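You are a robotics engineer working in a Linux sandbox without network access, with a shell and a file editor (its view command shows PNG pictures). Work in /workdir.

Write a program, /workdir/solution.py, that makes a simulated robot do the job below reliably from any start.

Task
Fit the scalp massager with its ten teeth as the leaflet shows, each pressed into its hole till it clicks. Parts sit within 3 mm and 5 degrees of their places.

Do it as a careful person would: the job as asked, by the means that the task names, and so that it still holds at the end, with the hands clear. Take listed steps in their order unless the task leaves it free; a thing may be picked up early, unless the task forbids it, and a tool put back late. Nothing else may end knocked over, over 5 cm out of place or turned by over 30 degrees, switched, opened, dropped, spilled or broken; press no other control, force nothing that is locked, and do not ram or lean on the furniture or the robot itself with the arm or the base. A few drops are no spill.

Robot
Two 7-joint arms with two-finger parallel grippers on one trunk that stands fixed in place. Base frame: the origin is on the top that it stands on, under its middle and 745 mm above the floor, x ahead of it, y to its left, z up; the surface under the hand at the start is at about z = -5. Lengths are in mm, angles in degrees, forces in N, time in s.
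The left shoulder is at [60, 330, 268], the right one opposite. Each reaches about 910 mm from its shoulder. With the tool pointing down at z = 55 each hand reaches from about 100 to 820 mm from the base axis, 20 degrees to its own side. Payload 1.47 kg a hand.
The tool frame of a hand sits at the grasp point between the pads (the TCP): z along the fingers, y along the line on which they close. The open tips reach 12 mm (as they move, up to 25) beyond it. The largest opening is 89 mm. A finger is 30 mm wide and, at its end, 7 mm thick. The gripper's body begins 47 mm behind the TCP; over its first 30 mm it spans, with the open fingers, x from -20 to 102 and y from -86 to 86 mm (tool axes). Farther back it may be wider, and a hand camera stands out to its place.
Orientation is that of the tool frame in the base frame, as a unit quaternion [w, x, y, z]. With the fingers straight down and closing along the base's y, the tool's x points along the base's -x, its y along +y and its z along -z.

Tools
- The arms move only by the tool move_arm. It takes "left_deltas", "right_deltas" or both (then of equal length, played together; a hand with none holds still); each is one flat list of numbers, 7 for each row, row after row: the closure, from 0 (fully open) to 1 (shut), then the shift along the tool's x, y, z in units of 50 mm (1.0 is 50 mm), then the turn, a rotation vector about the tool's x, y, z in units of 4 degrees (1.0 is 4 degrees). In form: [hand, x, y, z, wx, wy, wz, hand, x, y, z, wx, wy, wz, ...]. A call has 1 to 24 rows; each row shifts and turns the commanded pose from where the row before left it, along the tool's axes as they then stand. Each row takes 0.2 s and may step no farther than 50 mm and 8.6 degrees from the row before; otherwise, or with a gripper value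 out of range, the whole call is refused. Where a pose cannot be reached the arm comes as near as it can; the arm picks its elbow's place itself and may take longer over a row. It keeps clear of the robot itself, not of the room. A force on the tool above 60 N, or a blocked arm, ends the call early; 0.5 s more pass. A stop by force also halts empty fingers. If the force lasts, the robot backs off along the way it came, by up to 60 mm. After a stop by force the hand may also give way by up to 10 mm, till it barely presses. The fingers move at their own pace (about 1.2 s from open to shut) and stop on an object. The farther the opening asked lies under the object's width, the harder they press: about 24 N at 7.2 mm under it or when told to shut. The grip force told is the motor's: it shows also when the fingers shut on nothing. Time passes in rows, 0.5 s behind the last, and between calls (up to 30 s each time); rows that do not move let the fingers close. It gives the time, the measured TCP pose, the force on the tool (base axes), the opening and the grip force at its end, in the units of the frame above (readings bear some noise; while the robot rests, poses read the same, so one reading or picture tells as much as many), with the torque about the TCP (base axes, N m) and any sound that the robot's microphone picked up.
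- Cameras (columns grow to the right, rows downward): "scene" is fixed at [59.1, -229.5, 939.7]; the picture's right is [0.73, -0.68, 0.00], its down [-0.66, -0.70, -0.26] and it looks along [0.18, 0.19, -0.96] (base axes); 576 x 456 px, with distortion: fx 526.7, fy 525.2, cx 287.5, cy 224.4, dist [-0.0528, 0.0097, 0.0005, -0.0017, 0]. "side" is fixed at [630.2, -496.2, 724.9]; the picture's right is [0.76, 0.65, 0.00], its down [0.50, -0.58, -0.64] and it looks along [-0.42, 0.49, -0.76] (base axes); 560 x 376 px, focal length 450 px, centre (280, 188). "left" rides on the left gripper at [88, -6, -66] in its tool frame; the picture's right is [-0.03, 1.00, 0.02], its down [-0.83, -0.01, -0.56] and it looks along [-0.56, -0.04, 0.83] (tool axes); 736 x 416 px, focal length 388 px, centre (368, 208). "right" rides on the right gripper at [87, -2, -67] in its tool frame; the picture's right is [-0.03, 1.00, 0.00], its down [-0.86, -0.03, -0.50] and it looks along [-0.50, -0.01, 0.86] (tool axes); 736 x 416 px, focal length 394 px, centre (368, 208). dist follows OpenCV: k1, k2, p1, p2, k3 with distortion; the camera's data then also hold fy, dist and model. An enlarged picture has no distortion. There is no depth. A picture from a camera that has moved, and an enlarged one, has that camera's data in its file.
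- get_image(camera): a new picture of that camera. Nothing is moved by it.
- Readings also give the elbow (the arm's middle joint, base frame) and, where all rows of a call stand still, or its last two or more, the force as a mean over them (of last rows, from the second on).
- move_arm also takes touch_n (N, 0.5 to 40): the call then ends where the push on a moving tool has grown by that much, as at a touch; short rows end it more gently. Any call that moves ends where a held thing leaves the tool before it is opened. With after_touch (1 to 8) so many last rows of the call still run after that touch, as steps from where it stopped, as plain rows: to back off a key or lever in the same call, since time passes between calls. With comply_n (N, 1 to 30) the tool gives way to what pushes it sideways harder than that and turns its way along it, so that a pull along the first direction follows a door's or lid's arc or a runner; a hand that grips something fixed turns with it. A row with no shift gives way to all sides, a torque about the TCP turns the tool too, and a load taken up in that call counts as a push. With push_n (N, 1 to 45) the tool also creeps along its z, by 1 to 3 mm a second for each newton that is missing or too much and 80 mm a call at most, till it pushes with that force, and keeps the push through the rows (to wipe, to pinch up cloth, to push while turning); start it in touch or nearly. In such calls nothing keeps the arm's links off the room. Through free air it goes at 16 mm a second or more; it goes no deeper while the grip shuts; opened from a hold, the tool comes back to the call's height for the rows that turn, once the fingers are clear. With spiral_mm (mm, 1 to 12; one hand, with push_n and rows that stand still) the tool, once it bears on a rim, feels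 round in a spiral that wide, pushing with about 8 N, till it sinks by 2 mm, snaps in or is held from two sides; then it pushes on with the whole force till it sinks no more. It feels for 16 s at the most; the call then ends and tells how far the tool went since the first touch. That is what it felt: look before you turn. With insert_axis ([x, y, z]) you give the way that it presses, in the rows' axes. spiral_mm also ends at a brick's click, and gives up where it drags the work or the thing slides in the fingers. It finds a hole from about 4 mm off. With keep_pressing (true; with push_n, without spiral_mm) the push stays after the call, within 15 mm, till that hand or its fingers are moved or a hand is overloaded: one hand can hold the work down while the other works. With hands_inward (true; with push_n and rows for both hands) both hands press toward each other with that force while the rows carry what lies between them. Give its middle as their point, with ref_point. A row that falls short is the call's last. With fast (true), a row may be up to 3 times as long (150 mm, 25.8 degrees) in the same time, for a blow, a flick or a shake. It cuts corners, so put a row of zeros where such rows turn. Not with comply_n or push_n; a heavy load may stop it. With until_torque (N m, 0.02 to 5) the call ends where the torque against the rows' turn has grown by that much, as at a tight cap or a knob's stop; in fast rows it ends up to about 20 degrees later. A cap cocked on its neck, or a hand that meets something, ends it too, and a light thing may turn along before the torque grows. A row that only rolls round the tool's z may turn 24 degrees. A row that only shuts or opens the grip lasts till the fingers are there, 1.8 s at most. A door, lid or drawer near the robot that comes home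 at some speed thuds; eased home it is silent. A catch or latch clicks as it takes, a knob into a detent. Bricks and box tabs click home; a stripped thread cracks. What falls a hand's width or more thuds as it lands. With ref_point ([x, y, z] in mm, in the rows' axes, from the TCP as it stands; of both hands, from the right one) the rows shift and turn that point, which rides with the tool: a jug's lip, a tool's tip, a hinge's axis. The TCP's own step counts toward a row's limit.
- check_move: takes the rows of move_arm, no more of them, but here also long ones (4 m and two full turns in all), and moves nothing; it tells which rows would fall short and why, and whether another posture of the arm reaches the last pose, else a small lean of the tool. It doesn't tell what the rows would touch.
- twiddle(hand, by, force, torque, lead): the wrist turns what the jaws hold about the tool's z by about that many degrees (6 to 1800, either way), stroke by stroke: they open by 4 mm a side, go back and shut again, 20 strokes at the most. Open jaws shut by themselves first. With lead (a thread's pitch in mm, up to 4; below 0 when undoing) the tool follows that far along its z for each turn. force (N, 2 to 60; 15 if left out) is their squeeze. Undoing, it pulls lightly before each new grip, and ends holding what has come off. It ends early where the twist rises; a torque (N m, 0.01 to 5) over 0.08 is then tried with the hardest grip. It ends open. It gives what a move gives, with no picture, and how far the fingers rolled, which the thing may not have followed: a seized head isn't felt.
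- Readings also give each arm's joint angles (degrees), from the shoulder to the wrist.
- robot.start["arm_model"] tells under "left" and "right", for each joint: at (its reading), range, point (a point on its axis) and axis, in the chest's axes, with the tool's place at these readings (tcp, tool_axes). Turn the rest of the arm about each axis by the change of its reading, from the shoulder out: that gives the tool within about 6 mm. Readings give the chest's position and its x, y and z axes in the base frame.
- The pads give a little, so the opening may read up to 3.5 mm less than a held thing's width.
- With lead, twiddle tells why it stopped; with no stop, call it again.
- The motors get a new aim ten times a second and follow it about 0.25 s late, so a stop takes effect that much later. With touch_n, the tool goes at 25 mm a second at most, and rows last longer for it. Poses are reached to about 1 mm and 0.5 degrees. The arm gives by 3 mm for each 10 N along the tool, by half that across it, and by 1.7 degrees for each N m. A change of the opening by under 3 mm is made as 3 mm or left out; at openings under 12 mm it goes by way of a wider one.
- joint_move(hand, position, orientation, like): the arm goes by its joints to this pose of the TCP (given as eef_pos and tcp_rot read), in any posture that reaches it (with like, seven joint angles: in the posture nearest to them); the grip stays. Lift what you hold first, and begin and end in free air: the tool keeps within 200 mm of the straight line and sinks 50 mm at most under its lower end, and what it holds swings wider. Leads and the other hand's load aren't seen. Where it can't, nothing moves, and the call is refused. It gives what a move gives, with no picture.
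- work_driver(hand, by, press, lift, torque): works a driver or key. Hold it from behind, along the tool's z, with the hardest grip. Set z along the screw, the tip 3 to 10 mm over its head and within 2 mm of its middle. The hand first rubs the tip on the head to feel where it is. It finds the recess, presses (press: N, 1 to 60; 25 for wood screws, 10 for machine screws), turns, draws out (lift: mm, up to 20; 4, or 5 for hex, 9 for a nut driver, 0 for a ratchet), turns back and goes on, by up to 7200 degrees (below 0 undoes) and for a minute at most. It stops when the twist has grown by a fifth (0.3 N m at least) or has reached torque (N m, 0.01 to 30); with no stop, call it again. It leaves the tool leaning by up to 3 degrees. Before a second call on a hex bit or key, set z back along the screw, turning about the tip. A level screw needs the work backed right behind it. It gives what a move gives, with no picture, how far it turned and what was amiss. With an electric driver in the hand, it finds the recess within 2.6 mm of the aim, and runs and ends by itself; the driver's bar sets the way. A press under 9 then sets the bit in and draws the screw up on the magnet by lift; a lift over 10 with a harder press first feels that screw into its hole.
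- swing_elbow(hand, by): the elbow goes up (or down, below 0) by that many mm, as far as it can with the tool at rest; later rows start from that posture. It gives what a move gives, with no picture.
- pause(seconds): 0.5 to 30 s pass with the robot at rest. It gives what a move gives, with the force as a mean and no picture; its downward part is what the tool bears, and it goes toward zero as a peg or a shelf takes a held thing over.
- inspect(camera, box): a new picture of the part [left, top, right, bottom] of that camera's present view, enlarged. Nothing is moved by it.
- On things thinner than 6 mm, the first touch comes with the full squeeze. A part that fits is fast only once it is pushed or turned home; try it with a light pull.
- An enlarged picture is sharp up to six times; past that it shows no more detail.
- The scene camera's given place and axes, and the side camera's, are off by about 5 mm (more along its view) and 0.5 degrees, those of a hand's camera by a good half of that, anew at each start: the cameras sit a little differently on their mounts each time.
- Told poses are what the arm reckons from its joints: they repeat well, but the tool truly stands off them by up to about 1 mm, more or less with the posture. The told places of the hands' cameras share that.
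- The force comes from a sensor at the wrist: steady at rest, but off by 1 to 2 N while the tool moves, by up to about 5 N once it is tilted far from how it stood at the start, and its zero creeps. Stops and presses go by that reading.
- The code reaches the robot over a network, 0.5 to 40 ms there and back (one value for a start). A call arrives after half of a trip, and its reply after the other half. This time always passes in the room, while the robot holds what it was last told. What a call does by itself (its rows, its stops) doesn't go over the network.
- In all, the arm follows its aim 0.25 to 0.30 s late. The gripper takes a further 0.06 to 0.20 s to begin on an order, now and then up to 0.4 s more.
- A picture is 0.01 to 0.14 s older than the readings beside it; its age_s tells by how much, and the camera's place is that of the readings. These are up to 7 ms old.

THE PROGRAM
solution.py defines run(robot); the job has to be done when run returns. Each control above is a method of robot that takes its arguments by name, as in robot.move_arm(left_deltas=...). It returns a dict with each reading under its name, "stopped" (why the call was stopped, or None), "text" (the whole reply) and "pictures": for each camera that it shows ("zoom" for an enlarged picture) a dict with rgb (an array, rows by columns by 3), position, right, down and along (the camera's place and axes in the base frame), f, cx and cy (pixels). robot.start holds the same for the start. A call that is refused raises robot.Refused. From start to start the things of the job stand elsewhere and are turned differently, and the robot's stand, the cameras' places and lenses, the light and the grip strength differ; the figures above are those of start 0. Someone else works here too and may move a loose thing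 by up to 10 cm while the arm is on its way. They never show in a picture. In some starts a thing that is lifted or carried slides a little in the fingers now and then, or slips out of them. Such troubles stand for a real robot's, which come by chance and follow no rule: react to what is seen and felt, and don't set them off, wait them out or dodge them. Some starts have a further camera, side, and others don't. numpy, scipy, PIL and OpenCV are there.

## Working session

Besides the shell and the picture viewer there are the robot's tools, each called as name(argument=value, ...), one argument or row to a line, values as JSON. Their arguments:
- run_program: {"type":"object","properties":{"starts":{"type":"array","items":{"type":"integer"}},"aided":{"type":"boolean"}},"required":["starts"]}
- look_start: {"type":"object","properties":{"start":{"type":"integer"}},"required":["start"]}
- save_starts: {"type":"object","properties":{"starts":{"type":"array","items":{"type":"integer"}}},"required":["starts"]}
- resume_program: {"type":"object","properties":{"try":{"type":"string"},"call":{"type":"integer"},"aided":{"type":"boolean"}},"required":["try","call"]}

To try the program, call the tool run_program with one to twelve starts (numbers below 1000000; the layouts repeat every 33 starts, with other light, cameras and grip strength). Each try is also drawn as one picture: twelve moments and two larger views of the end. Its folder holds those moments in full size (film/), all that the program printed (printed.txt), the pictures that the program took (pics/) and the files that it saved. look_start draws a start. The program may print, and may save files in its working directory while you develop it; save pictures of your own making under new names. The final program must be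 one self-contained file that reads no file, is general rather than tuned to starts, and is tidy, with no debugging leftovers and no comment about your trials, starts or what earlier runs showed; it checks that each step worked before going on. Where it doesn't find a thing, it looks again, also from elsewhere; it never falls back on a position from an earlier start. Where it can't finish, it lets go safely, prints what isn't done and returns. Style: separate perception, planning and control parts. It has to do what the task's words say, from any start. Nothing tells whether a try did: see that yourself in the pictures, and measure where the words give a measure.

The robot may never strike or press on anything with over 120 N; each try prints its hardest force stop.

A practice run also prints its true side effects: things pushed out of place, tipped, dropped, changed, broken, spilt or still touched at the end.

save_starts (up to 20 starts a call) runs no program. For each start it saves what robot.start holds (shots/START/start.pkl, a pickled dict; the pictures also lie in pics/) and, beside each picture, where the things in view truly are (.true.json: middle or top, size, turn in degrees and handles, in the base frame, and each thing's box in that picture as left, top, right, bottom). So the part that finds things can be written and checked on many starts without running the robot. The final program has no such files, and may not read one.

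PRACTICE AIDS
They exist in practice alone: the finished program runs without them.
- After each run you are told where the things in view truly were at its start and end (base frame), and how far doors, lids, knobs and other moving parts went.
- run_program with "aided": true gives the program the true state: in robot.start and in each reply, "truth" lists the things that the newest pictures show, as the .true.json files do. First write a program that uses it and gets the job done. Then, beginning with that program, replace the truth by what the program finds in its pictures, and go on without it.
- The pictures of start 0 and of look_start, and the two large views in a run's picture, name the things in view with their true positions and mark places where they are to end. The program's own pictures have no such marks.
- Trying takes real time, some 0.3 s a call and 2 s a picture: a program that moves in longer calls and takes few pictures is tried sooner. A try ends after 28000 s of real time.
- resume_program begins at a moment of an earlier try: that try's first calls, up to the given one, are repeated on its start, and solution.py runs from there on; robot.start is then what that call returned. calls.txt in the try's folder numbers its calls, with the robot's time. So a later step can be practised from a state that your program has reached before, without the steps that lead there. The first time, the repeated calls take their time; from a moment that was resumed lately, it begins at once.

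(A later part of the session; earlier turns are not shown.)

```bash
cd /workdir; sh dev/build.sh; cat src/00_head.py src/70_job.py | head -480
```

```text
"""Fit the ten teeth of the scalp massager, in the leaflet's order.

The file has three parts: perception (models fitted to the pictures), planning
(grasps, viewpoints and routes that are in reach and clear of things) and
control (the moves, and the job with its checks). Units: mm, degrees, N.
"""

import itertools
import math
from contextlib import suppress
from dataclasses import dataclass, field, replace
from functools import partial

import cv2
import numpy as np
from scipy import ndimage
from scipy.spatial.distance import cdist
from scipy.spatial.transform import Rotation

UP = np.array([0.0, 0.0, 1.0])

# Colour directions in which a thing differs from what lies around it.
DARKER = np.array([-1.0, -1.0, -1.0])
REDDER = np.array([1.0, -0.5, -0.5])
ANY_COLOUR = np.zeros(3)
# Brightness and two hue differences, weighted as they count toward an edge.
EDGE_COLOURS = np.array([[1 / 3, 1 / 3, 1 / 3], [1.2, -1.2, 0], [0.6, 0.6, -1.2]]).T
FAINT_EDGE = 0.012


# ======================================================================
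# Control: moving about and looking round
# ======================================================================

@dataclass
class Load:
    """A tooth in a hand: the pick that took it, and how it sits now in the tool frame."""
    pick: Pick
    held: Tooth
    width: float
    unseen: int = 0     # how many looks in a row have failed to show that


class Workplace:
    """Moves the hands safely and keeps the scene up to date."""

    def __init__(self, robot):
        self.rig = Rig(robot)
        chest = np.array(robot.start["chest position"], float)
        self.arms = {hand: Arm(hand, robot.start["arm_model"][hand], chest) for hand in HANDS}
        self.scene = Scene(plates=[Frame(arm.shoulder * [1, 1, 0]) for arm in self.arms.values()])
        self.planner = Planner(self.arms, self.scene)
        self.load = None
        self.option = None      # the one that is being carried out
        self.shunned = []       # options that went wrong, or are not to be repeated
        self.trails = {hand: self.rig.pose(hand)[None] for hand in HANDS}   # the way each hand came
        self.rack_views = []    # where the camera stood to look for racks
        self.last_seen = None

    def held(self, hand):
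        return self.load.held if self.load and self.load.pick.hand == hand else None

    def carried(self):
        """The tooth in the hand, if any, in the base frame."""
        if self.load is None:
            return []
        held = self.load.held
        return [Tooth(held.kind, self.rig.tool(self.load.pick.hand).carry(held.frame))]

    # ---- moving about

    def body(self, hand):
        """An arm as it stands, as spheres."""
        return self.arms[hand].balls(self.rig.joints(hand)[None], self.rig.opening(hand))

    def keeps_apart(self, hand, sweep):
        """Whether an arm can make this sweep without coming too near the other one."""
        other = self.body(OTHER_HAND[hand])
        return hands_gap(sweep, other) > min(15, hands_gap(self.body(hand), other) - 5)

    def clear_part(self, hand, path):
        """A path from where a hand is, as far as it is clear."""
        clear = self.planner.clearance(path, self.rig.opening(hand), self.held(hand))
        return path[:np.argmax(np.append(clear < min(clear[0] - 0.5, 3), True))]

    def way_out(self, hand):
        """A path that takes a hand farther from a column, where the robot may not let it rise."""
        start = self.rig.pose(hand)
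        goal = self.planner.skirting(start, self.rig.opening(hand), 18)
        return start[None] if np.allclose(goal, start) else self.clear_part(hand, line_of_poses(start, goal, 2, 1))

    def way_back(self, hand):
        """A path from where a hand is back along the way that it came."""
        start, trail = self.rig.pose(hand), self.trails[hand][::-1]
        if np.linalg.norm(trail[0, :3] - start[:3]) > 60:
            return start[None]
        start[3] = trail[0, 3] + wrap(start[3] - trail[0, 3])
        return self.clear_part(hand, np.vstack([line_of_poses(start, trail[0], 5, 1), trail[1:]]))

    def routes(self, hand, goal):
        """A few routes to a goal: direct ones, then those that first lead out of a nook."""
        rig = self.rig
        onward = partial(self.planner.routes, hand, goal=goal, opening=rig.opening(hand), held=self.held(hand))
        yield from itertools.islice(onward(rig.pose(hand), rig.joints(hand)), 3)
        back = self.way_back(hand)
        counts = sorted({min(count, len(back)) for count in (20, 40, 70)})
        for lead in [self.way_out(hand)] + [back[:count] for count in counts]:
            joints = self.arms[hand].solve(lead[-1:])[0][0]
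            for route in itertools.islice(onward(lead[-1], joints), 1) if len(lead) > 1 else ():
                yield joined(lead, route)

    def travel(self, hand, goal, sink=0.0, opening=0.0, right_of_way=2):
        """Go to a pose if a clear route leads there, and the hand can then open and sink that far.

        With a right of way of 1 the other arm makes room; with 2 this one
        first lets the other one out, should they bar each other's way.
        """
        rig, arm = self.rig, self.arms[hand]
        skirting = partial(self.planner.skirting, opening=max(opening, rig.opening(hand)))
        for index, path in enumerate(self.routes(hand, skirting(goal))):
            descent = skirting(raised(np.r_[goal[:3], path[-1, 3:]], np.linspace(0, -sink, 4)))
            postures = arm.solve(np.vstack([path[::3], descent, raised(descent[0], sink)]))[0]
            if postures[:-1, 3].max() > max(179, postures[0, 3] + 3):
                continue
            sweep = arm.balls(postures, rig.opening(hand))
            if right_of_way and index == 0:
                self.make_way(OTHER_HAND[hand], sweep)
                if right_of_way == 2 and not self.keeps_apart(hand, sweep):
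                    self.make_way(OTHER_HAND[hand], sweep, right_of_way=1)
                    return self.travel(hand, goal, sink, opening, right_of_way=0)
            if not self.keeps_apart(hand, sweep): note("  arms", hand)
            if self.keeps_apart(hand, sweep) and rig.in_reach(hand, np.vstack([path, descent[-1]])):
                self.trails[hand] = joined(self.way_back(hand)[::-1], path)[-70:]
                self.go_along(hand, path)
                if self.planner.posture_holds(hand, rig.joints(hand), descent) < len(descent):
                    self.restore_posture(hand)
                return True
        return False

    def make_way(self, hand, sweep, right_of_way=0):
        """Park an arm if it stands where the other one is going."""
        rig, arm = self.rig, self.arms[hand]

        def nuisance(pose):
            return intrusion(arm.balls(arm.solve(pose[None])[0], rig.opening(hand)), sweep)[0]

        here = nuisance(rig.pose(hand))
        for place in self.in_turn(self.planner.parking(hand, rig.joints(hand), sweep), 4) if here > 1.6 else ():
            if nuisance(place.pose) < here - 0.6: note("park", hand, here, nuisance(place.pose), place.pose[:4])
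            if nuisance(place.pose) < here - 0.6 and self.travel(hand, place.pose, right_of_way=right_of_way):
                break
        if intrusion(self.body(hand), sweep)[0] > max(1.6, nuisance(rig.pose(hand)) + 0.5):
            self.restore_posture(hand)

    def go_along(self, hand, path):
        """Follow a route, stopping to restore the arm's posture wherever it strays too far."""
        rig = self.rig
        while len(path) > 1:
            count = self.planner.posture_holds(hand, rig.joints(hand), path)
            if count < min(len(path), 12):
                self.restore_posture(hand)
                count = max(self.planner.posture_holds(hand, rig.joints(hand), path), 6)
            rig.follow(hand, path[:count])
            path = path[count - 1:]

    def restore_posture(self, hand):
        """Bring the elbow back up: exactly in free air, else as far as it swings by itself."""
        rig, arm, opening = self.rig, self.arms[hand], self.rig.opening(hand)
        planned, reached = arm.solve(rig.pose(hand)[None])
        postures = np.linspace(rig.joints(hand), planned[0], 12)
        elbows = arm.skeleton(postures)[:, 8]
        if not reached[0] or np.abs(postures[-1] - postures[0]).max() < 4:
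            return
        t0, p0 = rig.reading["time"], rig.pose(hand)  # note(
        if (abs(postures[-1, 6] - postures[0, 6]) < 180
                and self.planner.passable(hand, postures) and self.planner.stays_in_room(hand, postures)
                and self.planner.clearance(arm.poses(postures), opening, self.held(hand)).min() > 8
                and self.keeps_apart(hand, arm.balls(postures, opening))):
            with suppress(Setback):
                rig.take_posture(hand, planned[0])
                note("posture", hand, (postures[-1] - postures[0])[0], np.linalg.norm(arm.poses(postures)[:, :3] - p0[:3], axis=1).max(), np.abs(rig.joints(hand) - planned).max(), (rig.pose(hand) - p0)[:3], rig.reading["time"] - t0)
                return
        if elbows[-1, 2] > elbows[0, 2] + 6:
            rig.raise_elbow(hand, elbows[-1, 2] - elbows[0, 2])
            note("elbow", hand, (postures[-1] - postures[0])[0], np.abs(rig.joints(hand) - planned).max())

    def short_way(self, hand, goal, spacing):
        """A path to a pose near by: straight, except that it bends round a column."""
        start = self.rig.pose(hand)
        start[3] = goal[3] + wrap(start[3] - goal[3])
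        line = line_of_poses(start, goal, spacing, 1)
        return np.vstack([start, self.planner.skirting(line[1:], self.rig.opening(hand))])

    def edge_to(self, hand, goal):
        """Go to a pose near by, among the things."""
        path = self.short_way(hand, goal, 5)
        clear = self.planner.clearance(path, self.rig.opening(hand))
        if clear.min() < min(clear[0], 0) - 1:
            raise Setback(f"something is in the {hand} hand's way")
        self.rig.follow(hand, path, gently=True)

    def edge_over(self, hand, pose):
        """Go to where the hand can sink straight down to a pose."""
        high = raised(pose, 24)
        unhindered = np.allclose(self.planner.skirting(high, self.rig.opening(hand)), high)
        self.edge_to(hand, high if unhindered else raised(pose, 6))

    def rise(self, hand, height, spacing=10.0):
        path = self.short_way(hand, raised(self.rig.pose(hand), height), spacing)
        self.rig.play(hand, self.rig.rows(hand, path))

    def in_turn(self, options, count):
        """The cheapest options, shunning those like the ones that were tried or went wrong."""
        costs = np.array([option.cost for option in options])
        for mishap in self.shunned if options else ():
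            costs += 1.5 * resemblance(options, mishap)
        for _ in range(min(count, len(options))):
            best = int(np.argmin(costs))
            yield options[best]
            costs += 1.5 * resemblance(options, options[best])
            costs[best] = np.inf

    def reach(self, options, hover=0.0):
        """Bring a hand above the best option that can be reached; gives it, or None."""
        option = self.reach_any(options, hover)
        return option or self.reach_any(list(self.unhindered(options)), hover)

    def unhindered(self, options):
        """Those options that keep clear of the other arm where it stands now."""
        for hand in sorted({option.hand for option in options}):
            arm, own = self.arms[hand], [option for option in options if option.hand == hand]
            bodies = arm.balls(arm.solve(np.array([option.pose for option in own]))[0], self.rig.opening(hand))
            yield from (option for option, body in zip(own, bodies) if self.keeps_apart(hand, body[None]))

    def reach_any(self, options, hover):
        rig = self.rig
        for option in self.in_turn(options, 10):
            hand, goal = option.hand, raised(option.pose, hover)
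            note("option", type(option).__name__, hand, option.cost, option.pose, option.opening, getattr(option, "pinch", ""), getattr(option, "upright", ""))
            if option.opening is not None and option.opening < rig.opening(hand):
                rig.set_opening(hand, option.opening)
            self.shunned.append(option)
            self.option = None
            if self.travel(hand, goal, hover, option.opening or 0):
                self.option = self.shunned.pop()
                if option.opening is not None:
                    rig.set_opening(hand, option.opening)
                return option
        return None

    def aim(self, point, distance, slant, hands=HANDS, unlike=()):
        """Bring a hand's camera to bear on a point; gives the hand, or None."""
        rig = self.rig
        hands = [self.load.pick.hand] if self.load else hands
        option = self.reach([option for hand in hands for option in self.planner.viewpoints(
            hand, rig.joints(hand), rig.mounts[hand], point, distance, slant, self.held(hand), unlike)])
        return option and option.hand

    def overview(self, point, distance=330):
        """A hand and its whole picture from above a point; both None if out of reach."""
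        hand = self.aim(np.r_[point[:2], self.scene.table], distance, 8)
        if hand is None:
            return None, None
        if not self.held(hand):
            self.rig.set_opening(hand, FULL_OPENING)
        return hand, self.rig.picture(hand)

    def fixed_views(self):
        return [self.rig.picture(camera) for camera in self.rig.lenses if camera not in HANDS]

    # ---- the first look

    def survey(self):
        """Find the massager, the leaflet, the racks and the loose teeth."""
        rig, scene = self.rig, self.scene
        views = {camera: rig.view(camera, picture, True)
                 for camera, picture in rig.robot.start["pictures"].items()}
        for attempt in range(4):
            score, frame = max((spot_massager(view, scene, (320, 0), 640, 5)
                                for view in views.values()), key=lambda found: found[0])
            scene.massager = Massager(frame)
            scene.work = Frame.flat(*frame.origin, frame.yaw if frame.yaw < 0 else frame.yaw - 180)
            figures, scene.leaflet = spot_leaflet(list(views.values()), scene)
            note("first", score, frame.origin, figures)
            if score > 0.45 and figures > 0.4:
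                break
            self.step_aside(attempt)
            views = {camera: rig.picture(camera) for camera in views}
        else:
            raise Setback("the massager and its leaflet are not in sight")
        self.persist(lambda: self.find_massager(measure=True))
        self.persist(self.find_racks)
        if len(scene.racks) == 2:
            left, right = sorted((rack.frame.origin for rack in scene.racks), key=lambda at: -at[1])
            scene.work = Frame.flat(*scene.massager.frame.origin, bearing(right - left))

    def persist(self, step, attempts=4):
        """Try a step again after setbacks; the last setback is passed on."""
        for _ in range(attempts - 1):
            try:
                return step()
            except Setback as setback:
                print(f"Trying again: {setback}.")
        return step()

    def step_aside(self, attempt):
        """Draw both hands back high over the table, to see past them and from elsewhere."""
        for hand, arm in self.arms.items():
            start = self.rig.pose(hand)
            high = raised(start, max(370 - start[2], 0))
            swing = arm.side * (20 if attempt % 2 else -20)
            there = arm.shoulder + 280 * heading(arm.azimuth(start) + swing)
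            back = np.r_[there[:2], high[2], high[3] + swing, high[4:]]
            path = np.vstack([line_of_poses(start, high, 10, 3), line_of_poses(high, back, 10, 3)])
            if self.rig.in_reach(hand, path):
                self.rig.follow(hand, path)

    # ---- the massager

    def find_massager(self, measure=False):
        """Find the massager from above; measure also takes its height and size."""
        scene, massager = self.scene, self.scene.massager
        last = massager.frame
        for offset in ((-15, 0, 0), (-90, 60, 0), (60, -60, 0)):
            hand, view = self.overview(last.out(offset), 270)
            if view is None:
                continue
            _, massager.frame = spot_massager(view, scene, last.origin, 300, 2.5)
            free = freedoms(3 * LEVEL, [2 * UP], 0.04 * measure)
            fit = fit_holder([view], massager, free, self.carried(), starts=400)
            note("massager", fit.frame.origin, fit.frame.yaw, fit.frame.scale, fit.parts)
            massager.frame = fit.frame
            if fit.support > 0.4 and (not measure or self.measure_massager(hand)):
                scene.mat = spot_mat(view, scene)
                return
        massager.frame = last
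        raise Setback("the massager was not found")

    def measure_massager(self, hand):
        """Take the table's height and the size of all parts from two close views."""
        scene, massager = self.scene, self.scene.massager
        head, views = massager.frame.out([-46, 0, 0]), []
        for _ in range(2):
            if self.aim(head, 180, 20, [hand], [view.camera.origin for view in views]) is None:
                return False
            views.append(self.rig.close_up(hand, massager.corners()[0], 8))
        free = freedoms(2 * LEVEL, [0.7 * UP], 0.02)
        massager.frame = fit_holder(views[:1], massager, free, starts=400).frame
        along_sight = np.r_[0.03 * (massager.frame.origin - views[0].camera.origin), 0, 0, 0, 0.03]
        fit = fit_holder(views, massager, np.vstack([0.25 * free, along_sight]), starts=400)
        note("measured", fit.frame.origin, fit.frame.yaw, fit.frame.scale, fit.parts)
        if min(fit.parts[1::2]) < 0.25:
            return False
        massager.frame, scene.scale = fit.frame, fit.frame.scale
        scene.table = fit.frame.origin[2] - (MASSAGER_HEIGHT + MAT_HEIGHT) * scene.scale
        return True

    def sight_holder(self, hand, holder, hole, slack=2.0):
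        """Measure a holder round one hole from where the hand is; False if it is not there."""
        points = np.vstack([holder.mouth(hole), holder.seated(hole, "short").below_top(0)])
        view = self.rig.close_up(hand, points, 24)
        if view is None:
            return False
        others = self.carried() + self.scene.loose
        turn = pivots(Tooth("short", holder.frame), holder.mouth(hole), [0.5 * slack * UP])
        fit = fit_holder([view], holder, np.vstack([freedoms([*slack * LEVEL, 0.6 * UP]), turn]), others)
        note("sight", hole, fit.frame.out(holder.holes[hole]), fit.frame.out(holder.holes[hole]) - holder.mouth(hole), fit.parts, fit.count)
        if fit.support < 0.42 or fit.count < 40:
            return False
        holder.frame = fit.frame
        return True

    def expect_holder(self, hand, holder, hole):
        if not self.sight_holder(hand, holder, hole):
            self.refind(holder)
            raise Setback("the hole is not where it was")

    # ---- racks and loose teeth

    def find_racks(self):
        """Look for racks until two are known: where the fixed cameras hint, then beside the mat."""
        scene, work = self.scene, self.scene.massager.frame
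        hints = [frame.origin for view in self.fixed_views()
                 for frame in spot_racks(view, scene, work.origin, 400, 4)]
        hints += list(work.out([(x, y, 0) for y in (0, 100, -100) for x in (-210, 210)]))
        for hint in hints:
            if len(scene.racks) < 2 and not self.near_rack(hint, 130):
                self.find_rack(hint)

    def near_rack(self, point, distance):
        return any(np.linalg.norm((rack.frame.origin - point)[:2]) < distance for rack in self.scene.racks)

    def find_rack(self, hint):
        scene = self.scene
        hand = self.aim(hint, 260, 28, unlike=self.rack_views[-3:])
        if hand is None:
            return
        self.rack_views.append(self.rig.camera(hand).origin)
        if not self.held(hand):
            self.rig.set_opening(hand, FULL_OPENING)
        for frame in spot_racks(self.rig.picture(hand), scene, hint, 240, 2):
            if len(scene.racks) < 2 and not self.near_rack(frame.origin, 70):
                view = self.rig.close_up(hand, frame.out(corners(((-65, -40, -19), (65, 40, 30)))), 10)
                rack = view and identify_rack(view, frame, self.carried())
                scene.racks += [rack] if rack else []

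    def missing(self, kind):
        """How many teeth of a kind are not accounted for."""
        needed = sum(len(holes) for step_kind, holes in LEAFLET_STEPS if step_kind == kind)
        return needed - sum(tooth.kind == kind for tooth in self.scene.teeth() + self.carried())

    def search(self, kind, hole):
        """Look ever farther round for any teeth of a kind that are not accounted for."""
        scene = self.scene
        if self.missing(kind) > 0 and len(scene.racks) < 2:
            self.find_racks()
        racks = sorted(scene.racks, key=lambda rack: len(rack.filled))
        holders = [rack.frame.origin for rack in racks] + [scene.massager.mouth(hole)]
        recent = [] if self.last_seen is None else [self.last_seen]
        table = sorted(scene.work.out(np.column_stack(grid(np.arange(-420, 421, 140), (-150, 80), [0]))),
                       key=lambda place: np.linalg.norm(place - (recent + holders)[0]))
        for places in (recent, holders, table):
            self.find_loose_teeth(kind, places)
            for place in places if places is not table else ():
                if self.missing(kind) > 0:
                    self.find_stray_tooth(kind, place, hole)
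        if self.missing(kind) > 0: raise SystemExit("DEV missing " + kind)  # note(

    def look_round(self, point, distance):
        """Aim a camera at a point from three sides in turn; yields the hand each time."""
        places = []
        for _ in range(3):
            hand = self.aim(point, distance, 28, unlike=places)
            if hand:
                self.rig.set_opening(hand, FULL_OPENING)
                places.append(self.rig.camera(hand).origin)
                yield hand

    def find_stray_tooth(self, kind, place, hole):
        """Look for a tooth that stands, leans or has dropped into a hole."""
        rig, scene = self.rig, self.scene
        centre = np.r_[place[:2], scene.table + 25]
        views = [rig.picture(hand) for hand in self.look_round(centre, 230)]
        note("stray", kind, centre, dump(scene))
        rough = views and locate_stray_tooth(views, scene, spot_stray_teeth(views, scene, centre, kind), 0.4)
        note("  rough", rough and (rough.middle, bearing(rough.frame.axis), rough.frame.axis[2]))
        if not rough:
            return
        views = [rig.close_up(hand, rough.balls()[:, :3], 16) for hand in self.look_round(rough.middle, 190)]
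        tooth = locate_stray_tooth(list(filter(None, views)), scene,
                                   variants(scene, kind, rough.middle, rough.frame.axis), 0.52)
        note("  found", tooth and (tooth.middle, bearing(tooth.frame.axis), tooth.frame.axis[2]))
        if tooth is None or self.is_known(tooth):
            return
        seats = [(rack, slot) for rack in scene.racks for slot in rack.holes] + [(scene.massager, hole)]
        for holder, seat in seats:
            if seat not in holder.filled and np.linalg.norm(holder.seated(seat, kind).middle - tooth.middle) < 4.5:
                holder.filled[seat] = kind
                return
        lying = scene.lying(kind, tooth.middle, bearing(tooth.frame.axis))
        scene.loose.append(lying if tooth.flat and np.linalg.norm(lying.middle - tooth.middle) < 3 else tooth)

    def is_known(self, tooth):
        return any(np.linalg.norm(other.middle - tooth.middle) < 8 for other in self.scene.teeth())

    def find_loose_teeth(self, kind, places):
        """Look down on one place after another for teeth that lie flat, until none is missing."""
        for place in places:
            hand, view = self.overview(place) if self.missing(kind) > 0 else (None, None)
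            for guess in spot_loose_teeth(view, self.scene, place, kind) if view else ():
                if self.missing(kind) > 0:
                    self.confirm_loose_tooth(hand, guess)

    def confirm_loose_tooth(self, hand, guess):
        """Add a lying tooth to the scene if a close-up bears it out; gives it, or None."""
        view = None if self.is_known(guess) else self.rig.close_up(hand, guess.balls()[:, :3], 18)
        fit = view and fit_lying_tooth(view, guess, 2.5, self.scene.teeth())
        note("confirm", fit and (Tooth(guess.kind, fit.frame).middle, bearing(fit.frame.axis), fit.support, fit.count))
        if not fit or fit.support <= 0.62 or fit.count <= 80:
            return None
```

run_program(
  starts=[313,318,320,322,324,298,300,302,304,307,309,329],
)

```text
start 313: the program ran to its end; ended at 727 s after 481 calls; force stops 0; side effects: none; picture: runs/041_start313/film.png
truly, at the start (base frame, mm): long wooden tooth middle [276.0, 14.0, 25.0], turned 73.0 degrees; medium wooden tooth middle [192.0, 384.0, 22.0], turned 88.0 degrees; short wooden tooth middle [166.0, 337.0, -5.0], turned -160.0 degrees; medium wooden tooth middle [320.0, 5.0, 22.0], turned 70.0 degrees; long wooden tooth middle [211.0, 423.0, 25.0], turned -47.0 degrees; long wooden tooth middle [291.0, -27.0, 25.0], turned -26.0 degrees; medium wooden tooth middle [256.0, 426.0, 22.0], turned 173.0 degrees; short wooden tooth middle [232.0, 22.0, 18.0], turned 125.0 degrees; medium wooden tooth middle [236.0, 387.0, 22.0], turned 153.0 degrees; long wooden tooth middle [247.0, -19.0, 25.0], turned 39.0 degrees; leaflet middle [460.0, 249.0, 115.0], turned -72.0 degrees; tooth rack middle [273.0, -5.0, -1.0], turned -101.0 degrees; orange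 rice basket middle [15.0, 783.0, 11.0], turned -118.0 degrees; small steel beaker middle [100.0, 815.0, 18.0], turned -48.0 degrees; muslin middle [197.0, 682.0, 11.0], its own corners [[282.0, 637.0, -9.0], [243.0, 746.0, -8.0], [140.0, 728.0, -9.0], [178.0, 553.0, -9.0]], 21% lying open; wooden massager back middle [246.0, 201.0, 2.0], turned -94.0 degrees
truly, at the end (base frame, mm): long wooden tooth middle [265.0, 273.0, 27.0], turned 85.0 degrees; medium wooden tooth middle [240.0, 229.0, 23.0], turned -9.0 degrees; short wooden tooth middle [264.0, 237.0, 19.0], turned -44.0 degrees; medium wooden tooth middle [264.0, 255.0, 23.0], turned 127.0 degrees; long wooden tooth middle [239.0, 212.0, 27.0], turned 153.0 degrees; long wooden tooth middle [262.0, 202.0, 27.0], turned -126.0 degrees; medium wooden tooth middle [263.0, 220.0, 23.0], turned 46.0 degrees; short wooden tooth middle [241.0, 247.0, 19.0], turned 136.0 degrees; medium wooden tooth middle [241.0, 265.0, 23.0], turned 161.0 degrees; long wooden tooth middle [242.0, 283.0, 27.0], turned 50.0 degrees; wooden massager back middle [250.0, 199.0, 2.0], turned -93.0 degrees; green rubber mat middle [246.0, 200.0, -8.0], turned -94.0 degrees; leaflet middle [460.0, 249.0, 115.0], turned -72.0 degrees; yellow coarse sieve middle [-106.0, 767.0, 2.0], turned -26.0 degrees; tooth rack middle [273.0, -5.0, -1.0], turned -101.0 degrees; tooth rack middle [211.0, 442.0, -1.0], turned -90.0 degrees
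All ten teeth have clicked home.

start 318: the program ran to its end; ended at 865 s after 542 calls; force stops 0; side effects: none; picture: runs/041_start318/film.png
truly, at the start (base frame, mm): long wooden tooth middle [266.0, 328.0, 34.0], turned -170.0 degrees; medium wooden tooth middle [273.0, 282.0, 30.0], turned 113.0 degrees; short wooden tooth middle [340.0, 265.0, 2.0], turned -103.0 degrees; medium wooden tooth middle [309.0, 310.0, 30.0], turned 29.0 degrees; long wooden tooth middle [208.0, -119.0, 34.0], turned 41.0 degrees; long wooden tooth middle [222.0, 346.0, 34.0], turned 146.0 degrees; medium wooden tooth middle [167.0, -95.0, 30.0], turned 67.0 degrees; short wooden tooth middle [219.0, 270.0, 2.0], turned 162.0 degrees; medium wooden tooth middle [168.0, -141.0, 30.0], turned 168.0 degrees; long wooden tooth middle [229.0, 300.0, 34.0], turned -161.0 degrees; leaflet middle [434.0, -27.0, 124.0], turned -92.0 degrees; tooth rack middle [258.0, 310.0, 7.0], turned -112.0 degrees; wooden massager back middle [232.0, 99.0, 9.0], turned -111.0 degrees; green rubber mat middle [231.0, 98.0, -1.0], turned -111.0 degrees; tooth rack middle [158.0, -112.0, 7.0], turned -120.0 degrees; muslin middle [375.0, 577.0, 18.0], its own corners [[438.0, 504.0, -2.0], [442.0, 619.0, -1.0], [339.0, 640.0, -2.0], [310.0, 464.0, -2.0]], 21% lying open
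truly, at the end (base frame, mm): long wooden tooth middle [247.0, 93.0, 36.0], turned 82.0 degrees; medium wooden tooth middle [235.0, 128.0, 32.0], turned 31.0 degrees; short wooden tooth middle [261.0, 127.0, 28.0], turned -51.0 degrees; medium wooden tooth middle [249.0, 163.0, 32.0], turned -83.0 degrees; long wooden tooth middle [275.0, 162.0, 36.0], turned 51.0 degrees; long wooden tooth middle [228.0, 110.0, 36.0], turned 34.0 degrees; medium wooden tooth middle [268.0, 145.0, 32.0], turned 15.0 degrees; short wooden tooth middle [242.0, 145.0, 28.0], turned 24.0 degrees; medium wooden tooth middle [254.0, 110.0, 32.0], turned 12.0 degrees; long wooden tooth middle [256.0, 180.0, 36.0], turned 80.0 degrees; wooden massager back middle [235.0, 94.0, 9.0], turned -112.0 degrees; green rubber mat middle [231.0, 98.0, -1.0], turned -111.0 degrees; leaflet middle [434.0, -27.0, 124.0], turned -92.0 degrees; tooth rack middle [258.0, 310.0, 7.0], turned -112.0 degrees; tooth rack middle [157.0, -113.0, 7.0], turned -120.0 degrees; muslin middle [375.0, 577.0, 18.0], its own corners [[438.0, 504.0, -2.0], [442.0, 619.0, -1.0], [339.0, 640.0, -2.0], [310.0, 464.0, -2.0]], 21% lying open
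At hole 3 of the far row: the loose tooth is not where it was.
At hole 1 of the near row: the tooth slipped out of the fingers.
All ten teeth have clicked home.

start 320: the program ran to its end; ended at 706 s after 474 calls; force stops 0; side effects: none; picture: runs/041_start320/film.png
truly, at the start (base frame, mm): long wooden tooth middle [168.0, 174.0, 33.0], turned -161.0 degrees; medium wooden tooth middle [214.0, 161.0, 29.0], turned -1.0 degrees; short wooden tooth middle [56.0, -157.0, 25.0], turned -104.0 degrees; medium wooden tooth middle [109.0, -219.0, 29.0], turned -82.0 degrees; long wooden tooth middle [100.0, -173.0, 33.0], turned -74.0 degrees; long wooden tooth middle [247.0, 192.0, 33.0], turned 171.0 degrees; medium wooden tooth middle [156.0, 218.0, 29.0], turned -147.0 degrees; short wooden tooth middle [119.0, 233.0, 1.0], turned 82.0 degrees; medium wooden tooth middle [201.0, 205.0, 29.0], turned 10.0 degrees; long wooden tooth middle [145.0, -190.0, 33.0], turned 114.0 degrees; leaflet middle [400.0, 59.0, 122.0], turned -108.0 degrees; muslin middle [270.0, 483.0, 17.0], its own corners [[335.0, 412.0, -4.0], [336.0, 528.0, -3.0], [233.0, 545.0, -4.0], [209.0, 369.0, -4.0]], 21% lying open; tooth rack middle [196.0, 186.0, 5.0], turned -106.0 degrees; wooden massager back middle [130.0, 13.0, 8.0], turned -102.0 degrees; green rubber mat middle [130.0, 12.0, -2.0], turned -102.0 degrees; small steel beaker middle [195.0, 637.0, 24.0], turned -138.0 degrees
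truly, at the end (base frame, mm): long wooden tooth middle [144.0, 15.0, 34.0], turned 155.0 degrees; medium wooden tooth middle [156.0, 70.0, 30.0], turned 61.0 degrees; short wooden tooth middle [130.0, 66.0, 26.0], turned -131.0 degrees; medium wooden tooth middle [126.0, 48.0, 30.0], turned 161.0 degrees; long wooden tooth middle [122.0, 29.0, 34.0], turned -72.0 degrees; long wooden tooth middle [160.0, 89.0, 34.0], turned -155.0 degrees; medium wooden tooth middle [133.0, 84.0, 30.0], turned -24.0 degrees; short wooden tooth middle [152.0, 52.0, 26.0], turned 43.0 degrees; medium wooden tooth middle [148.0, 33.0, 30.0], turned -91.0 degrees; long wooden tooth middle [137.0, 103.0, 34.0], turned 118.0 degrees; wooden massager back middle [131.0, 14.0, 8.0], turned -102.0 degrees; green rubber mat middle [130.0, 12.0, -2.0], turned -102.0 degrees; tooth rack middle [235.0, 189.0, 5.0], turned -106.0 degrees; tooth rack middle [94.0, -192.0, 5.0], turned -110.0 degrees; leaflet middle [400.0, 59.0, 122.0], turned -108.0 degrees; yellow coarse sieve middle [5.0, 720.0, 7.0], turned -105.0 degrees
All ten teeth have clicked home.

start 322: the simulator could not run this start; take another

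start 324: the program ran to its end; ended at 805 s after 533 calls; force stops 0; side effects: none; picture: runs/041_start324/film.png
truly, at the start (base frame, mm): long wooden tooth middle [210.0, -8.0, 37.0], turned -93.0 degrees; medium wooden tooth middle [246.0, 439.0, 33.0], turned -145.0 degrees; short wooden tooth middle [258.0, 392.0, 4.0], turned -8.0 degrees; medium wooden tooth middle [150.0, 419.0, 33.0], turned -124.0 degrees; long wooden tooth middle [198.0, 429.0, 37.0], turned -62.0 degrees; long wooden tooth middle [166.0, 464.0, 37.0], turned -77.0 degrees; medium wooden tooth middle [224.0, 37.0, 33.0], turned 34.0 degrees; short wooden tooth middle [89.0, 454.0, 4.0], turned -97.0 degrees; medium wooden tooth middle [258.0, 3.0, 33.0], turned 127.0 degrees; long wooden tooth middle [214.0, 474.0, 37.0], turned 101.0 degrees; leaflet middle [487.0, 181.0, 131.0], turned -89.0 degrees; tooth rack middle [253.0, 23.0, 9.0], turned 104.0 degrees; orange rice basket middle [4.0, 811.0, 19.0], turned -125.0 degrees; muslin middle [191.0, 723.0, 20.0], its own corners [[275.0, 678.0, 0.0], [238.0, 787.0, 0.0], [135.0, 769.0, 0.0], [171.0, 595.0, 0.0]], 21% lying open; small steel beaker middle [46.0, 883.0, 26.0], turned -53.0 degrees; green rubber mat middle [242.0, 230.0, 1.0], turned -85.0 degrees
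truly, at the end (base frame, mm): long wooden tooth middle [251.0, 313.0, 38.0], turned -165.0 degrees; medium wooden tooth middle [226.0, 302.0, 34.0], turned -69.0 degrees; short wooden tooth middle [253.0, 275.0, 30.0], turned 20.0 degrees; medium wooden tooth middle [229.0, 263.0, 34.0], turned 76.0 degrees; long wooden tooth middle [230.0, 244.0, 38.0], turned -178.0 degrees; long wooden tooth middle [225.0, 321.0, 38.0], turned -74.0 degrees; medium wooden tooth middle [252.0, 294.0, 34.0], turned 40.0 degrees; short wooden tooth middle [227.0, 283.0, 30.0], turned -70.0 degrees; medium wooden tooth middle [255.0, 255.0, 34.0], turned 41.0 degrees; long wooden tooth middle [256.0, 236.0, 38.0], turned -20.0 degrees; wooden massager back middle [243.0, 232.0, 11.0], turned -87.0 degrees; green rubber mat middle [242.0, 230.0, 1.0], turned -85.0 degrees; leaflet middle [487.0, 181.0, 131.0], turned -89.0 degrees; tooth rack middle [194.0, 449.0, 9.0], turned 102.0 degrees; tooth rack middle [253.0, 23.0, 9.0], turned 104.0 degrees; yellow coarse sieve middle [-102.0, 805.0, 10.0], turned -73.0 degrees
All ten teeth have clicked home.

start 298: the program ran to its end; ended at 665 s after 455 calls; force stops 0; side effects: none; picture: runs/041_start298/film.png
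truly, at the start (base frame, mm): long wooden tooth middle [303.0, 186.0, 28.0], turned 44.0 degrees; medium wooden tooth middle [30.0, -206.0, 24.0], turned 23.0 degrees; short wooden tooth middle [228.0, 201.0, -3.0], turned -93.0 degrees; medium wooden tooth middle [346.0, 169.0, 24.0], turned 150.0 degrees; long wooden tooth middle [69.0, -184.0, 28.0], turned 94.0 degrees; long wooden tooth middle [28.0, -161.0, 28.0], turned 111.0 degrees; medium wooden tooth middle [70.0, -228.0, 24.0], turned 65.0 degrees; short wooden tooth middle [204.0, 158.0, -3.0], turned -38.0 degrees; medium wooden tooth middle [310.0, 141.0, 24.0], turned 14.0 degrees; long wooden tooth middle [109.0, -206.0, 28.0], turned -80.0 degrees; leaflet middle [416.0, -107.0, 127.0], turned -105.0 degrees; tooth rack middle [296.0, 168.0, 1.0], turned -111.0 degrees; muslin middle [465.0, 391.0, 13.0], its own corners [[501.0, 303.0, -7.0], [541.0, 411.0, -6.0], [450.0, 462.0, -7.0], [368.0, 304.0, -7.0]], 21% lying open; small steel beaker middle [414.0, 541.0, 20.0], turned -122.0 degrees; wooden massager back middle [211.0, -46.0, 4.0], turned -118.0 degrees; green rubber mat middle [210.0, -46.0, -6.0], turned -118.0 degrees
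truly, at the end (base frame, mm): long wooden tooth middle [257.0, 17.0, 29.0], turned 136.0 degrees; medium wooden tooth middle [232.0, 20.0, 26.0], turned -18.0 degrees; short wooden tooth middle [223.0, 4.0, 22.0], turned -116.0 degrees; medium wooden tooth middle [249.0, 1.0, 26.0], turned -163.0 degrees; long wooden tooth middle [223.0, -48.0, 29.0], turned 80.0 degrees; long wooden tooth middle [206.0, -28.0, 29.0], turned 130.0 degrees; medium wooden tooth middle [214.0, -12.0, 26.0], turned 39.0 degrees; short wooden tooth middle [240.0, -15.0, 22.0], turned -177.0 degrees; medium wooden tooth middle [231.0, -31.0, 26.0], turned -29.0 degrees; long wooden tooth middle [240.0, 36.0, 29.0], turned -63.0 degrees; wooden massager back middle [211.0, -45.0, 4.0], turned -118.0 degrees; green rubber mat middle [210.0, -46.0, -6.0], turned -118.0 degrees; leaflet middle [416.0, -107.0, 127.0], turned -105.0 degrees; tooth rack middle [297.0, 167.0, 1.0], turned -111.0 degrees; tooth rack middle [59.0, -200.0, 1.0], turned -119.0 degrees; muslin middle [465.0, 391.0, 13.0], its own corners [[501.0, 303.0, -7.0], [541.0, 411.0, -6.0], [450.0, 462.0, -7.0], [368.0, 304.0, -7.0]], 21% lying open
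All ten teeth have clicked home.

start 300: the program ran to its end; ended at 647 s after 460 calls; force stops 0; side effects: none; picture: runs/041_start300/film.png
truly, at the start (base frame, mm): long wooden tooth middle [288.0, -304.0, 30.0], turned 136.0 degrees; medium wooden tooth middle [316.0, 76.0, 25.0], turned 62.0 degrees; short wooden tooth middle [191.0, 135.0, -5.0], turned 89.0 degrees; medium wooden tooth middle [315.0, -345.0, 25.0], turned 172.0 degrees; long wooden tooth middle [216.0, 63.0, 30.0], turned -144.0 degrees; long wooden tooth middle [236.0, 108.0, 30.0], turned 87.0 degrees; medium wooden tooth middle [286.0, 114.0, 25.0], turned -107.0 degrees; short wooden tooth middle [184.0, 101.0, -5.0], turned 97.0 degrees; medium wooden tooth middle [266.0, 69.0, 25.0], turned 71.0 degrees; long wooden tooth middle [264.0, -347.0, 30.0], turned 149.0 degrees; leaflet middle [520.0, -18.0, 130.0], turned -67.0 degrees; wooden massager back middle [273.0, -107.0, 3.0], turned -83.0 degrees; green rubber mat middle [274.0, -108.0, -8.0], turned -83.0 degrees; tooth rack middle [264.0, 90.0, 0.0], turned 97.0 degrees; tooth rack middle [314.0, -324.0, 0.0], turned 92.0 degrees; muslin middle [255.0, 383.0, 11.0], its own corners [[339.0, 337.0, -9.0], [302.0, 446.0, -8.0], [199.0, 430.0, -9.0], [233.0, 255.0, -9.0]], 21% lying open
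truly, at the end (base frame, mm): long wooden tooth middle [247.0, -14.0, 30.0], turned -126.0 degrees; medium wooden tooth middle [277.0, -41.0, 26.0], turned 144.0 degrees; short wooden tooth middle [280.0, -60.0, 22.0], turned -169.0 degrees; medium wooden tooth middle [255.0, -74.0, 26.0], turned 119.0 degrees; long wooden tooth middle [275.0, -21.0, 30.0], turned 75.0 degrees; long wooden tooth middle [285.0, -100.0, 30.0], turned 63.0 degrees; medium wooden tooth middle [250.0, -34.0, 26.0], turned -24.0 degrees; short wooden tooth middle [252.0, -54.0, 22.0], turned -62.0 degrees; medium wooden tooth middle [282.0, -80.0, 26.0], turned 18.0 degrees; long wooden tooth middle [257.0, -93.0, 30.0], turned -114.0 degrees; wooden massager back middle [272.0, -105.0, 3.0], turned -83.0 degrees; green rubber mat middle [274.0, -108.0, -8.0], turned -83.0 degrees; tooth rack middle [264.0, 90.0, 0.0], turned 97.0 degrees; leaflet middle [520.0, -18.0, 130.0], turned -67.0 degrees; tooth rack middle [314.0, -324.0, 0.0], turned 92.0 degrees; muslin middle [255.0, 383.0, 11.0], its own corners [[339.0, 337.0, -9.0], [302.0, 446.0, -8.0], [199.0, 430.0, -9.0], [233.0, 255.0, -9.0]], 21% lying open
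All ten teeth have clicked home.

start 302: the program ran to its end; ended at 642 s after 428 calls; force stops 0; side effects: none; picture: runs/041_start302/film.png
truly, at the start (base frame, mm): long wooden tooth middle [272.0, 92.0, 36.0], turned 26.0 degrees; medium wooden tooth middle [319.0, 94.0, 32.0], turned 92.0 degrees; short wooden tooth middle [195.0, 147.0, 3.0], turned -79.0 degrees; medium wooden tooth middle [246.0, 131.0, 32.0], turned -105.0 degrees; long wooden tooth middle [224.0, 90.0, 36.0], turned 5.0 degrees; long wooden tooth middle [317.0, -338.0, 36.0], turned 50.0 degrees; medium wooden tooth middle [276.0, -363.0, 32.0], turned -74.0 degrees; short wooden tooth middle [297.0, 169.0, 3.0], turned -161.0 degrees; medium wooden tooth middle [276.0, -316.0, 32.0], turned -20.0 degrees; long wooden tooth middle [294.0, 133.0, 36.0], turned 172.0 degrees; leaflet middle [501.0, -187.0, 138.0], turned -89.0 degrees; tooth rack middle [307.0, -321.0, 8.0], turned 121.0 degrees; tooth rack middle [271.0, 112.0, 8.0], turned 92.0 degrees; wooden massager back middle [276.0, -80.0, 10.0], turned -85.0 degrees; green rubber mat middle [276.0, -81.0, 0.0], turned -85.0 degrees
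truly, at the end (base frame, mm): long wooden tooth middle [282.0, 1.0, 37.0], turned -133.0 degrees; medium wooden tooth middle [284.0, -18.0, 33.0], turned 38.0 degrees; short wooden tooth middle [285.0, -37.0, 29.0], turned 155.0 degrees; medium wooden tooth middle [287.0, -56.0, 33.0], turned -160.0 degrees; long wooden tooth middle [257.0, 8.0, 37.0], turned 160.0 degrees; long wooden tooth middle [263.0, -67.0, 37.0], turned 25.0 degrees; medium wooden tooth middle [258.0, -11.0, 33.0], turned 21.0 degrees; short wooden tooth middle [260.0, -30.0, 29.0], turned 170.0 degrees; medium wooden tooth middle [261.0, -48.0, 33.0], turned 76.0 degrees; long wooden tooth middle [289.0, -74.0, 37.0], turned 137.0 degrees; wooden massager back middle [277.0, -79.0, 10.0], turned -85.0 degrees; green rubber mat middle [276.0, -81.0, 0.0], turned -85.0 degrees; tooth rack middle [271.0, 111.0, 8.0], turned 92.0 degrees; leaflet middle [501.0, -187.0, 138.0], turned -89.0 degrees; muslin middle [276.0, 411.0, 20.0], its own corners [[358.0, 361.0, -1.0], [326.0, 472.0, 0.0], [222.0, 459.0, -1.0], [250.0, 284.0, -1.0]], 21% lying open; tooth rack middle [307.0, -321.0, 8.0], turned 121.0 degrees
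All ten teeth have clicked home.

start 304: the program ran to its end; ended at 701 s after 480 calls; force stops 0; side effects: none; picture: runs/041_start304/film.png
truly, at the start (base frame, mm): long wooden tooth middle [211.0, 372.0, 31.0], turned -35.0 degrees; medium wooden tooth middle [264.0, 302.0, 27.0], turned 156.0 degrees; short wooden tooth middle [228.0, -80.0, 23.0], turned -156.0 degrees; medium wooden tooth middle [248.0, -126.0, 27.0], turned 176.0 degrees; long wooden tooth middle [257.0, 352.0, 31.0], turned 168.0 degrees; long wooden tooth middle [178.0, -73.0, 31.0], turned -158.0 degrees; medium wooden tooth middle [304.0, 331.0, 27.0], turned 11.0 degrees; short wooden tooth middle [325.0, 286.0, -3.0], turned 52.0 degrees; medium wooden tooth middle [279.0, -88.0, 27.0], turned -75.0 degrees; long wooden tooth middle [197.0, -119.0, 31.0], turned 60.0 degrees; leaflet middle [506.0, 93.0, 119.0], turned -91.0 degrees; muslin middle [312.0, 607.0, 13.0], its own corners [[384.0, 544.0, -8.0], [373.0, 658.0, -7.0], [269.0, 665.0, -8.0], [263.0, 487.0, -8.0]], 21% lying open; tooth rack middle [249.0, 332.0, 2.0], turned -114.0 degrees; wooden massager back middle [235.0, 112.0, 4.0], turned -101.0 degrees; green rubber mat middle [235.0, 111.0, -6.0], turned -101.0 degrees; tooth rack middle [225.0, -101.0, 2.0], turned -98.0 degrees
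truly, at the end (base frame, mm): long wooden tooth middle [226.0, 129.0, 32.0], turned -151.0 degrees; medium wooden tooth middle [230.0, 149.0, 28.0], turned 70.0 degrees; short wooden tooth middle [234.0, 169.0, 24.0], turned -135.0 degrees; medium wooden tooth middle [254.0, 134.0, 28.0], turned 43.0 degrees; long wooden tooth middle [242.0, 209.0, 32.0], turned 67.0 degrees; long wooden tooth middle [266.0, 194.0, 32.0], turned 39.0 degrees; medium wooden tooth middle [238.0, 189.0, 28.0], turned -89.0 degrees; short wooden tooth middle [258.0, 154.0, 24.0], turned -11.0 degrees; medium wooden tooth middle [262.0, 174.0, 28.0], turned -56.0 degrees; long wooden tooth middle [250.0, 114.0, 32.0], turned -131.0 degrees; wooden massager back middle [237.0, 113.0, 4.0], turned -101.0 degrees; green rubber mat middle [235.0, 111.0, -6.0], turned -101.0 degrees; tooth rack middle [249.0, 332.0, 2.0], turned -114.0 degrees; leaflet middle [506.0, 93.0, 119.0], turned -91.0 degrees; tooth rack middle [225.0, -101.0, 2.0], turned -98.0 degrees; small steel beaker middle [248.0, 785.0, 17.0], turned -95.0 degrees
All ten teeth have clicked home.

start 307: the program ran to its end; ended at 827 s after 530 calls; force stops 0; side effects: none; picture: runs/041_start307/film.png
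truly, at the start (base frame, mm): long wooden tooth middle [54.0, -172.0, 33.0], turned 8.0 degrees; medium wooden tooth middle [193.0, 196.0, 28.0], turned -17.0 degrees; short wooden tooth middle [-1.0, 205.0, -1.0], turned 172.0 degrees; medium wooden tooth middle [151.0, -198.0, 28.0], turned -93.0 degrees; long wooden tooth middle [165.0, 236.0, 33.0], turned -40.0 degrees; long wooden tooth middle [116.0, -231.0, 33.0], turned -100.0 degrees; medium wooden tooth middle [215.0, 239.0, 28.0], turned -24.0 degrees; short wooden tooth middle [90.0, 209.0, -1.0], turned 109.0 degrees; medium wooden tooth middle [68.0, -219.0, 28.0], turned 80.0 degrees; long wooden tooth middle [103.0, -185.0, 33.0], turned 56.0 degrees; leaflet middle [384.0, 9.0, 117.0], turned -82.0 degrees; muslin middle [243.0, 475.0, 15.0], its own corners [[310.0, 407.0, -6.0], [306.0, 522.0, -5.0], [203.0, 536.0, -6.0], [186.0, 358.0, -6.0]], 21% lying open; tooth rack middle [166.0, 215.0, 3.0], turned -86.0 degrees; wooden massager back middle [141.0, 4.0, 6.0], turned -90.0 degrees; green rubber mat middle [141.0, 3.0, -5.0], turned -90.0 degrees
truly, at the end (base frame, mm): long wooden tooth middle [131.0, 97.0, 33.0], turned -99.0 degrees; medium wooden tooth middle [157.0, 67.0, 29.0], turned 116.0 degrees; short wooden tooth middle [156.0, 47.0, 25.0], turned -31.0 degrees; medium wooden tooth middle [131.0, 77.0, 29.0], turned -66.0 degrees; long wooden tooth middle [157.0, 87.0, 33.0], turned 95.0 degrees; long wooden tooth middle [129.0, 18.0, 33.0], turned 125.0 degrees; medium wooden tooth middle [156.0, 27.0, 29.0], turned -115.0 degrees; short wooden tooth middle [130.0, 58.0, 25.0], turned 149.0 degrees; medium wooden tooth middle [130.0, 38.0, 29.0], turned -69.0 degrees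; long wooden tooth middle [155.0, 7.0, 33.0], turned -78.0 degrees; wooden massager back middle [142.0, 4.0, 6.0], turned -91.0 degrees; green rubber mat middle [141.0, 3.0, -5.0], turned -90.0 degrees; leaflet middle [384.0, 9.0, 117.0], turned -82.0 degrees; tooth rack middle [166.0, 215.0, 3.0], turned -86.0 degrees; tooth rack middle [97.0, -205.0, 3.0], turned -105.0 degrees
At hole 3 of the far row: the right arm fell short of its goal.
All ten teeth have clicked home.

start 309: the program ran to its end; ended at 599 s after 430 calls; force stops 0; side effects: none; picture: runs/041_start309/film.png
truly, at the start (base frame, mm): long wooden tooth middle [272.0, 91.0, 34.0], turned 42.0 degrees; medium wooden tooth middle [291.0, -324.0, 30.0], turned 9.0 degrees; short wooden tooth middle [204.0, 157.0, 0.0], turned 103.0 degrees; medium wooden tooth middle [239.0, 127.0, 30.0], turned 143.0 degrees; long wooden tooth middle [288.0, 137.0, 34.0], turned -169.0 degrees; long wooden tooth middle [339.0, -313.0, 34.0], turned -122.0 degrees; medium wooden tooth middle [355.0, -267.0, 30.0], turned 149.0 degrees; short wooden tooth middle [236.0, 46.0, 0.0], turned -76.0 degrees; medium wooden tooth middle [306.0, -278.0, 30.0], turned 144.0 degrees; long wooden tooth middle [257.0, -289.0, 34.0], turned -31.0 degrees; leaflet middle [535.0, -146.0, 128.0], turned -85.0 degrees; tooth rack middle [310.0, -298.0, 5.0], turned -77.0 degrees; tooth rack middle [243.0, 107.0, 5.0], turned -79.0 degrees; wooden massager back middle [266.0, -93.0, 7.0], turned -82.0 degrees; green rubber mat middle [266.0, -94.0, -3.0], turned -82.0 degrees
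truly, at the end (base frame, mm): long wooden tooth middle [270.0, -10.0, 35.0], turned -114.0 degrees; medium wooden tooth middle [251.0, -62.0, 31.0], turned 108.0 degrees; short wooden tooth middle [276.0, -49.0, 27.0], turned 97.0 degrees; medium wooden tooth middle [278.0, -68.0, 31.0], turned 76.0 degrees; long wooden tooth middle [281.0, -88.0, 35.0], turned 168.0 degrees; long wooden tooth middle [243.0, -3.0, 35.0], turned -26.0 degrees; medium wooden tooth middle [273.0, -29.0, 31.0], turned -158.0 degrees; short wooden tooth middle [248.0, -43.0, 27.0], turned -24.0 degrees; medium wooden tooth middle [246.0, -23.0, 31.0], turned -102.0 degrees; long wooden tooth middle [254.0, -82.0, 35.0], turned 51.0 degrees; wooden massager back middle [268.0, -93.0, 7.0], turned -82.0 degrees; green rubber mat middle [266.0, -94.0, -3.0], turned -82.0 degrees; tooth rack middle [243.0, 107.0, 5.0], turned -79.0 degrees; tooth rack middle [310.0, -298.0, 5.0], turned -77.0 degrees; leaflet middle [535.0, -146.0, 128.0], turned -85.0 degrees; muslin middle [236.0, 397.0, 16.0], its own corners [[321.0, 353.0, -4.0], [282.0, 461.0, -4.0], [179.0, 442.0, -4.0], [218.0, 269.0, -4.0]], 21% lying open
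All ten teeth have clicked home.

start 329: the program ran to its end; ended at 205 s after 135 calls; force stops 0; side effects: none; picture: runs/041_start329/film.png
truly, at the start (base frame, mm): long wooden tooth middle [226.0, -345.0, 35.0], turned 88.0 degrees; medium wooden tooth middle [276.0, -336.0, 31.0], turned 117.0 degrees; short wooden tooth middle [150.0, 78.0, 0.0], turned 17.0 degrees; medium wooden tooth middle [261.0, 23.0, 31.0], turned -3.0 degrees; long wooden tooth middle [208.0, -391.0, 35.0], turned -122.0 degrees; long wooden tooth middle [258.0, -383.0, 35.0], turned -116.0 degrees; medium wooden tooth middle [162.0, 0.0, 31.0], turned -42.0 degrees; short wooden tooth middle [227.0, 59.0, 27.0], turned -176.0 degrees; medium wooden tooth middle [212.0, 11.0, 31.0], turned -97.0 degrees; long wooden tooth middle [177.0, 47.0, 35.0], turned -138.0 degrees; leaflet middle [479.0, -87.0, 134.0], turned -72.0 degrees; wooden massager back middle [228.0, -162.0, 7.0], turned -85.0 degrees; tooth rack middle [207.0, 32.0, 5.0], turned 103.0 degrees; green rubber mat middle [228.0, -163.0, -3.0], turned -85.0 degrees
truly, at the end (base frame, mm): long wooden tooth middle [226.0, -345.0, 35.0], turned 88.0 degrees; medium wooden tooth middle [276.0, -336.0, 31.0], turned 117.0 degrees; short wooden tooth middle [150.0, 78.0, 0.0], turned 17.0 degrees; medium wooden tooth middle [261.0, 23.0, 31.0], turned -3.0 degrees; long wooden tooth middle [208.0, -391.0, 35.0], turned -122.0 degrees; long wooden tooth middle [258.0, -383.0, 35.0], turned -116.0 degrees; medium wooden tooth middle [162.0, 0.0, 31.0], turned -42.0 degrees; short wooden tooth middle [227.0, 59.0, 27.0], turned -176.0 degrees; medium wooden tooth middle [212.0, 11.0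, 31.0], turned -97.0 degrees; long wooden tooth middle [177.0, 47.0, 35.0], turned -138.0 degrees; tooth rack middle [207.0, 32.0, 5.0], turned 103.0 degrees; muslin middle [223.0, 329.0, 16.0], its own corners [[306.0, 280.0, -4.0], [272.0, 391.0, -3.0], [169.0, 377.0, -4.0], [198.0, 202.0, -4.0]], 21% lying open; orange rice basket middle [40.0, 433.0, 17.0], turned -91.0 degrees; small steel beaker middle [130.0, 445.0, 20.0], turned -118.0 degrees; wooden massager back middle [228.0, -162.0, 7.0], turned -85.0 degrees; green rubber mat middle [228.0, -163.0, -3.0], turned -85.0 degrees
Not done: short tooth in hole 3 of the far row; short tooth in hole 3 of the near row; medium tooth in hole 2 of the far row; medium tooth i
CRASH SystemExit('DEV missing short')
```

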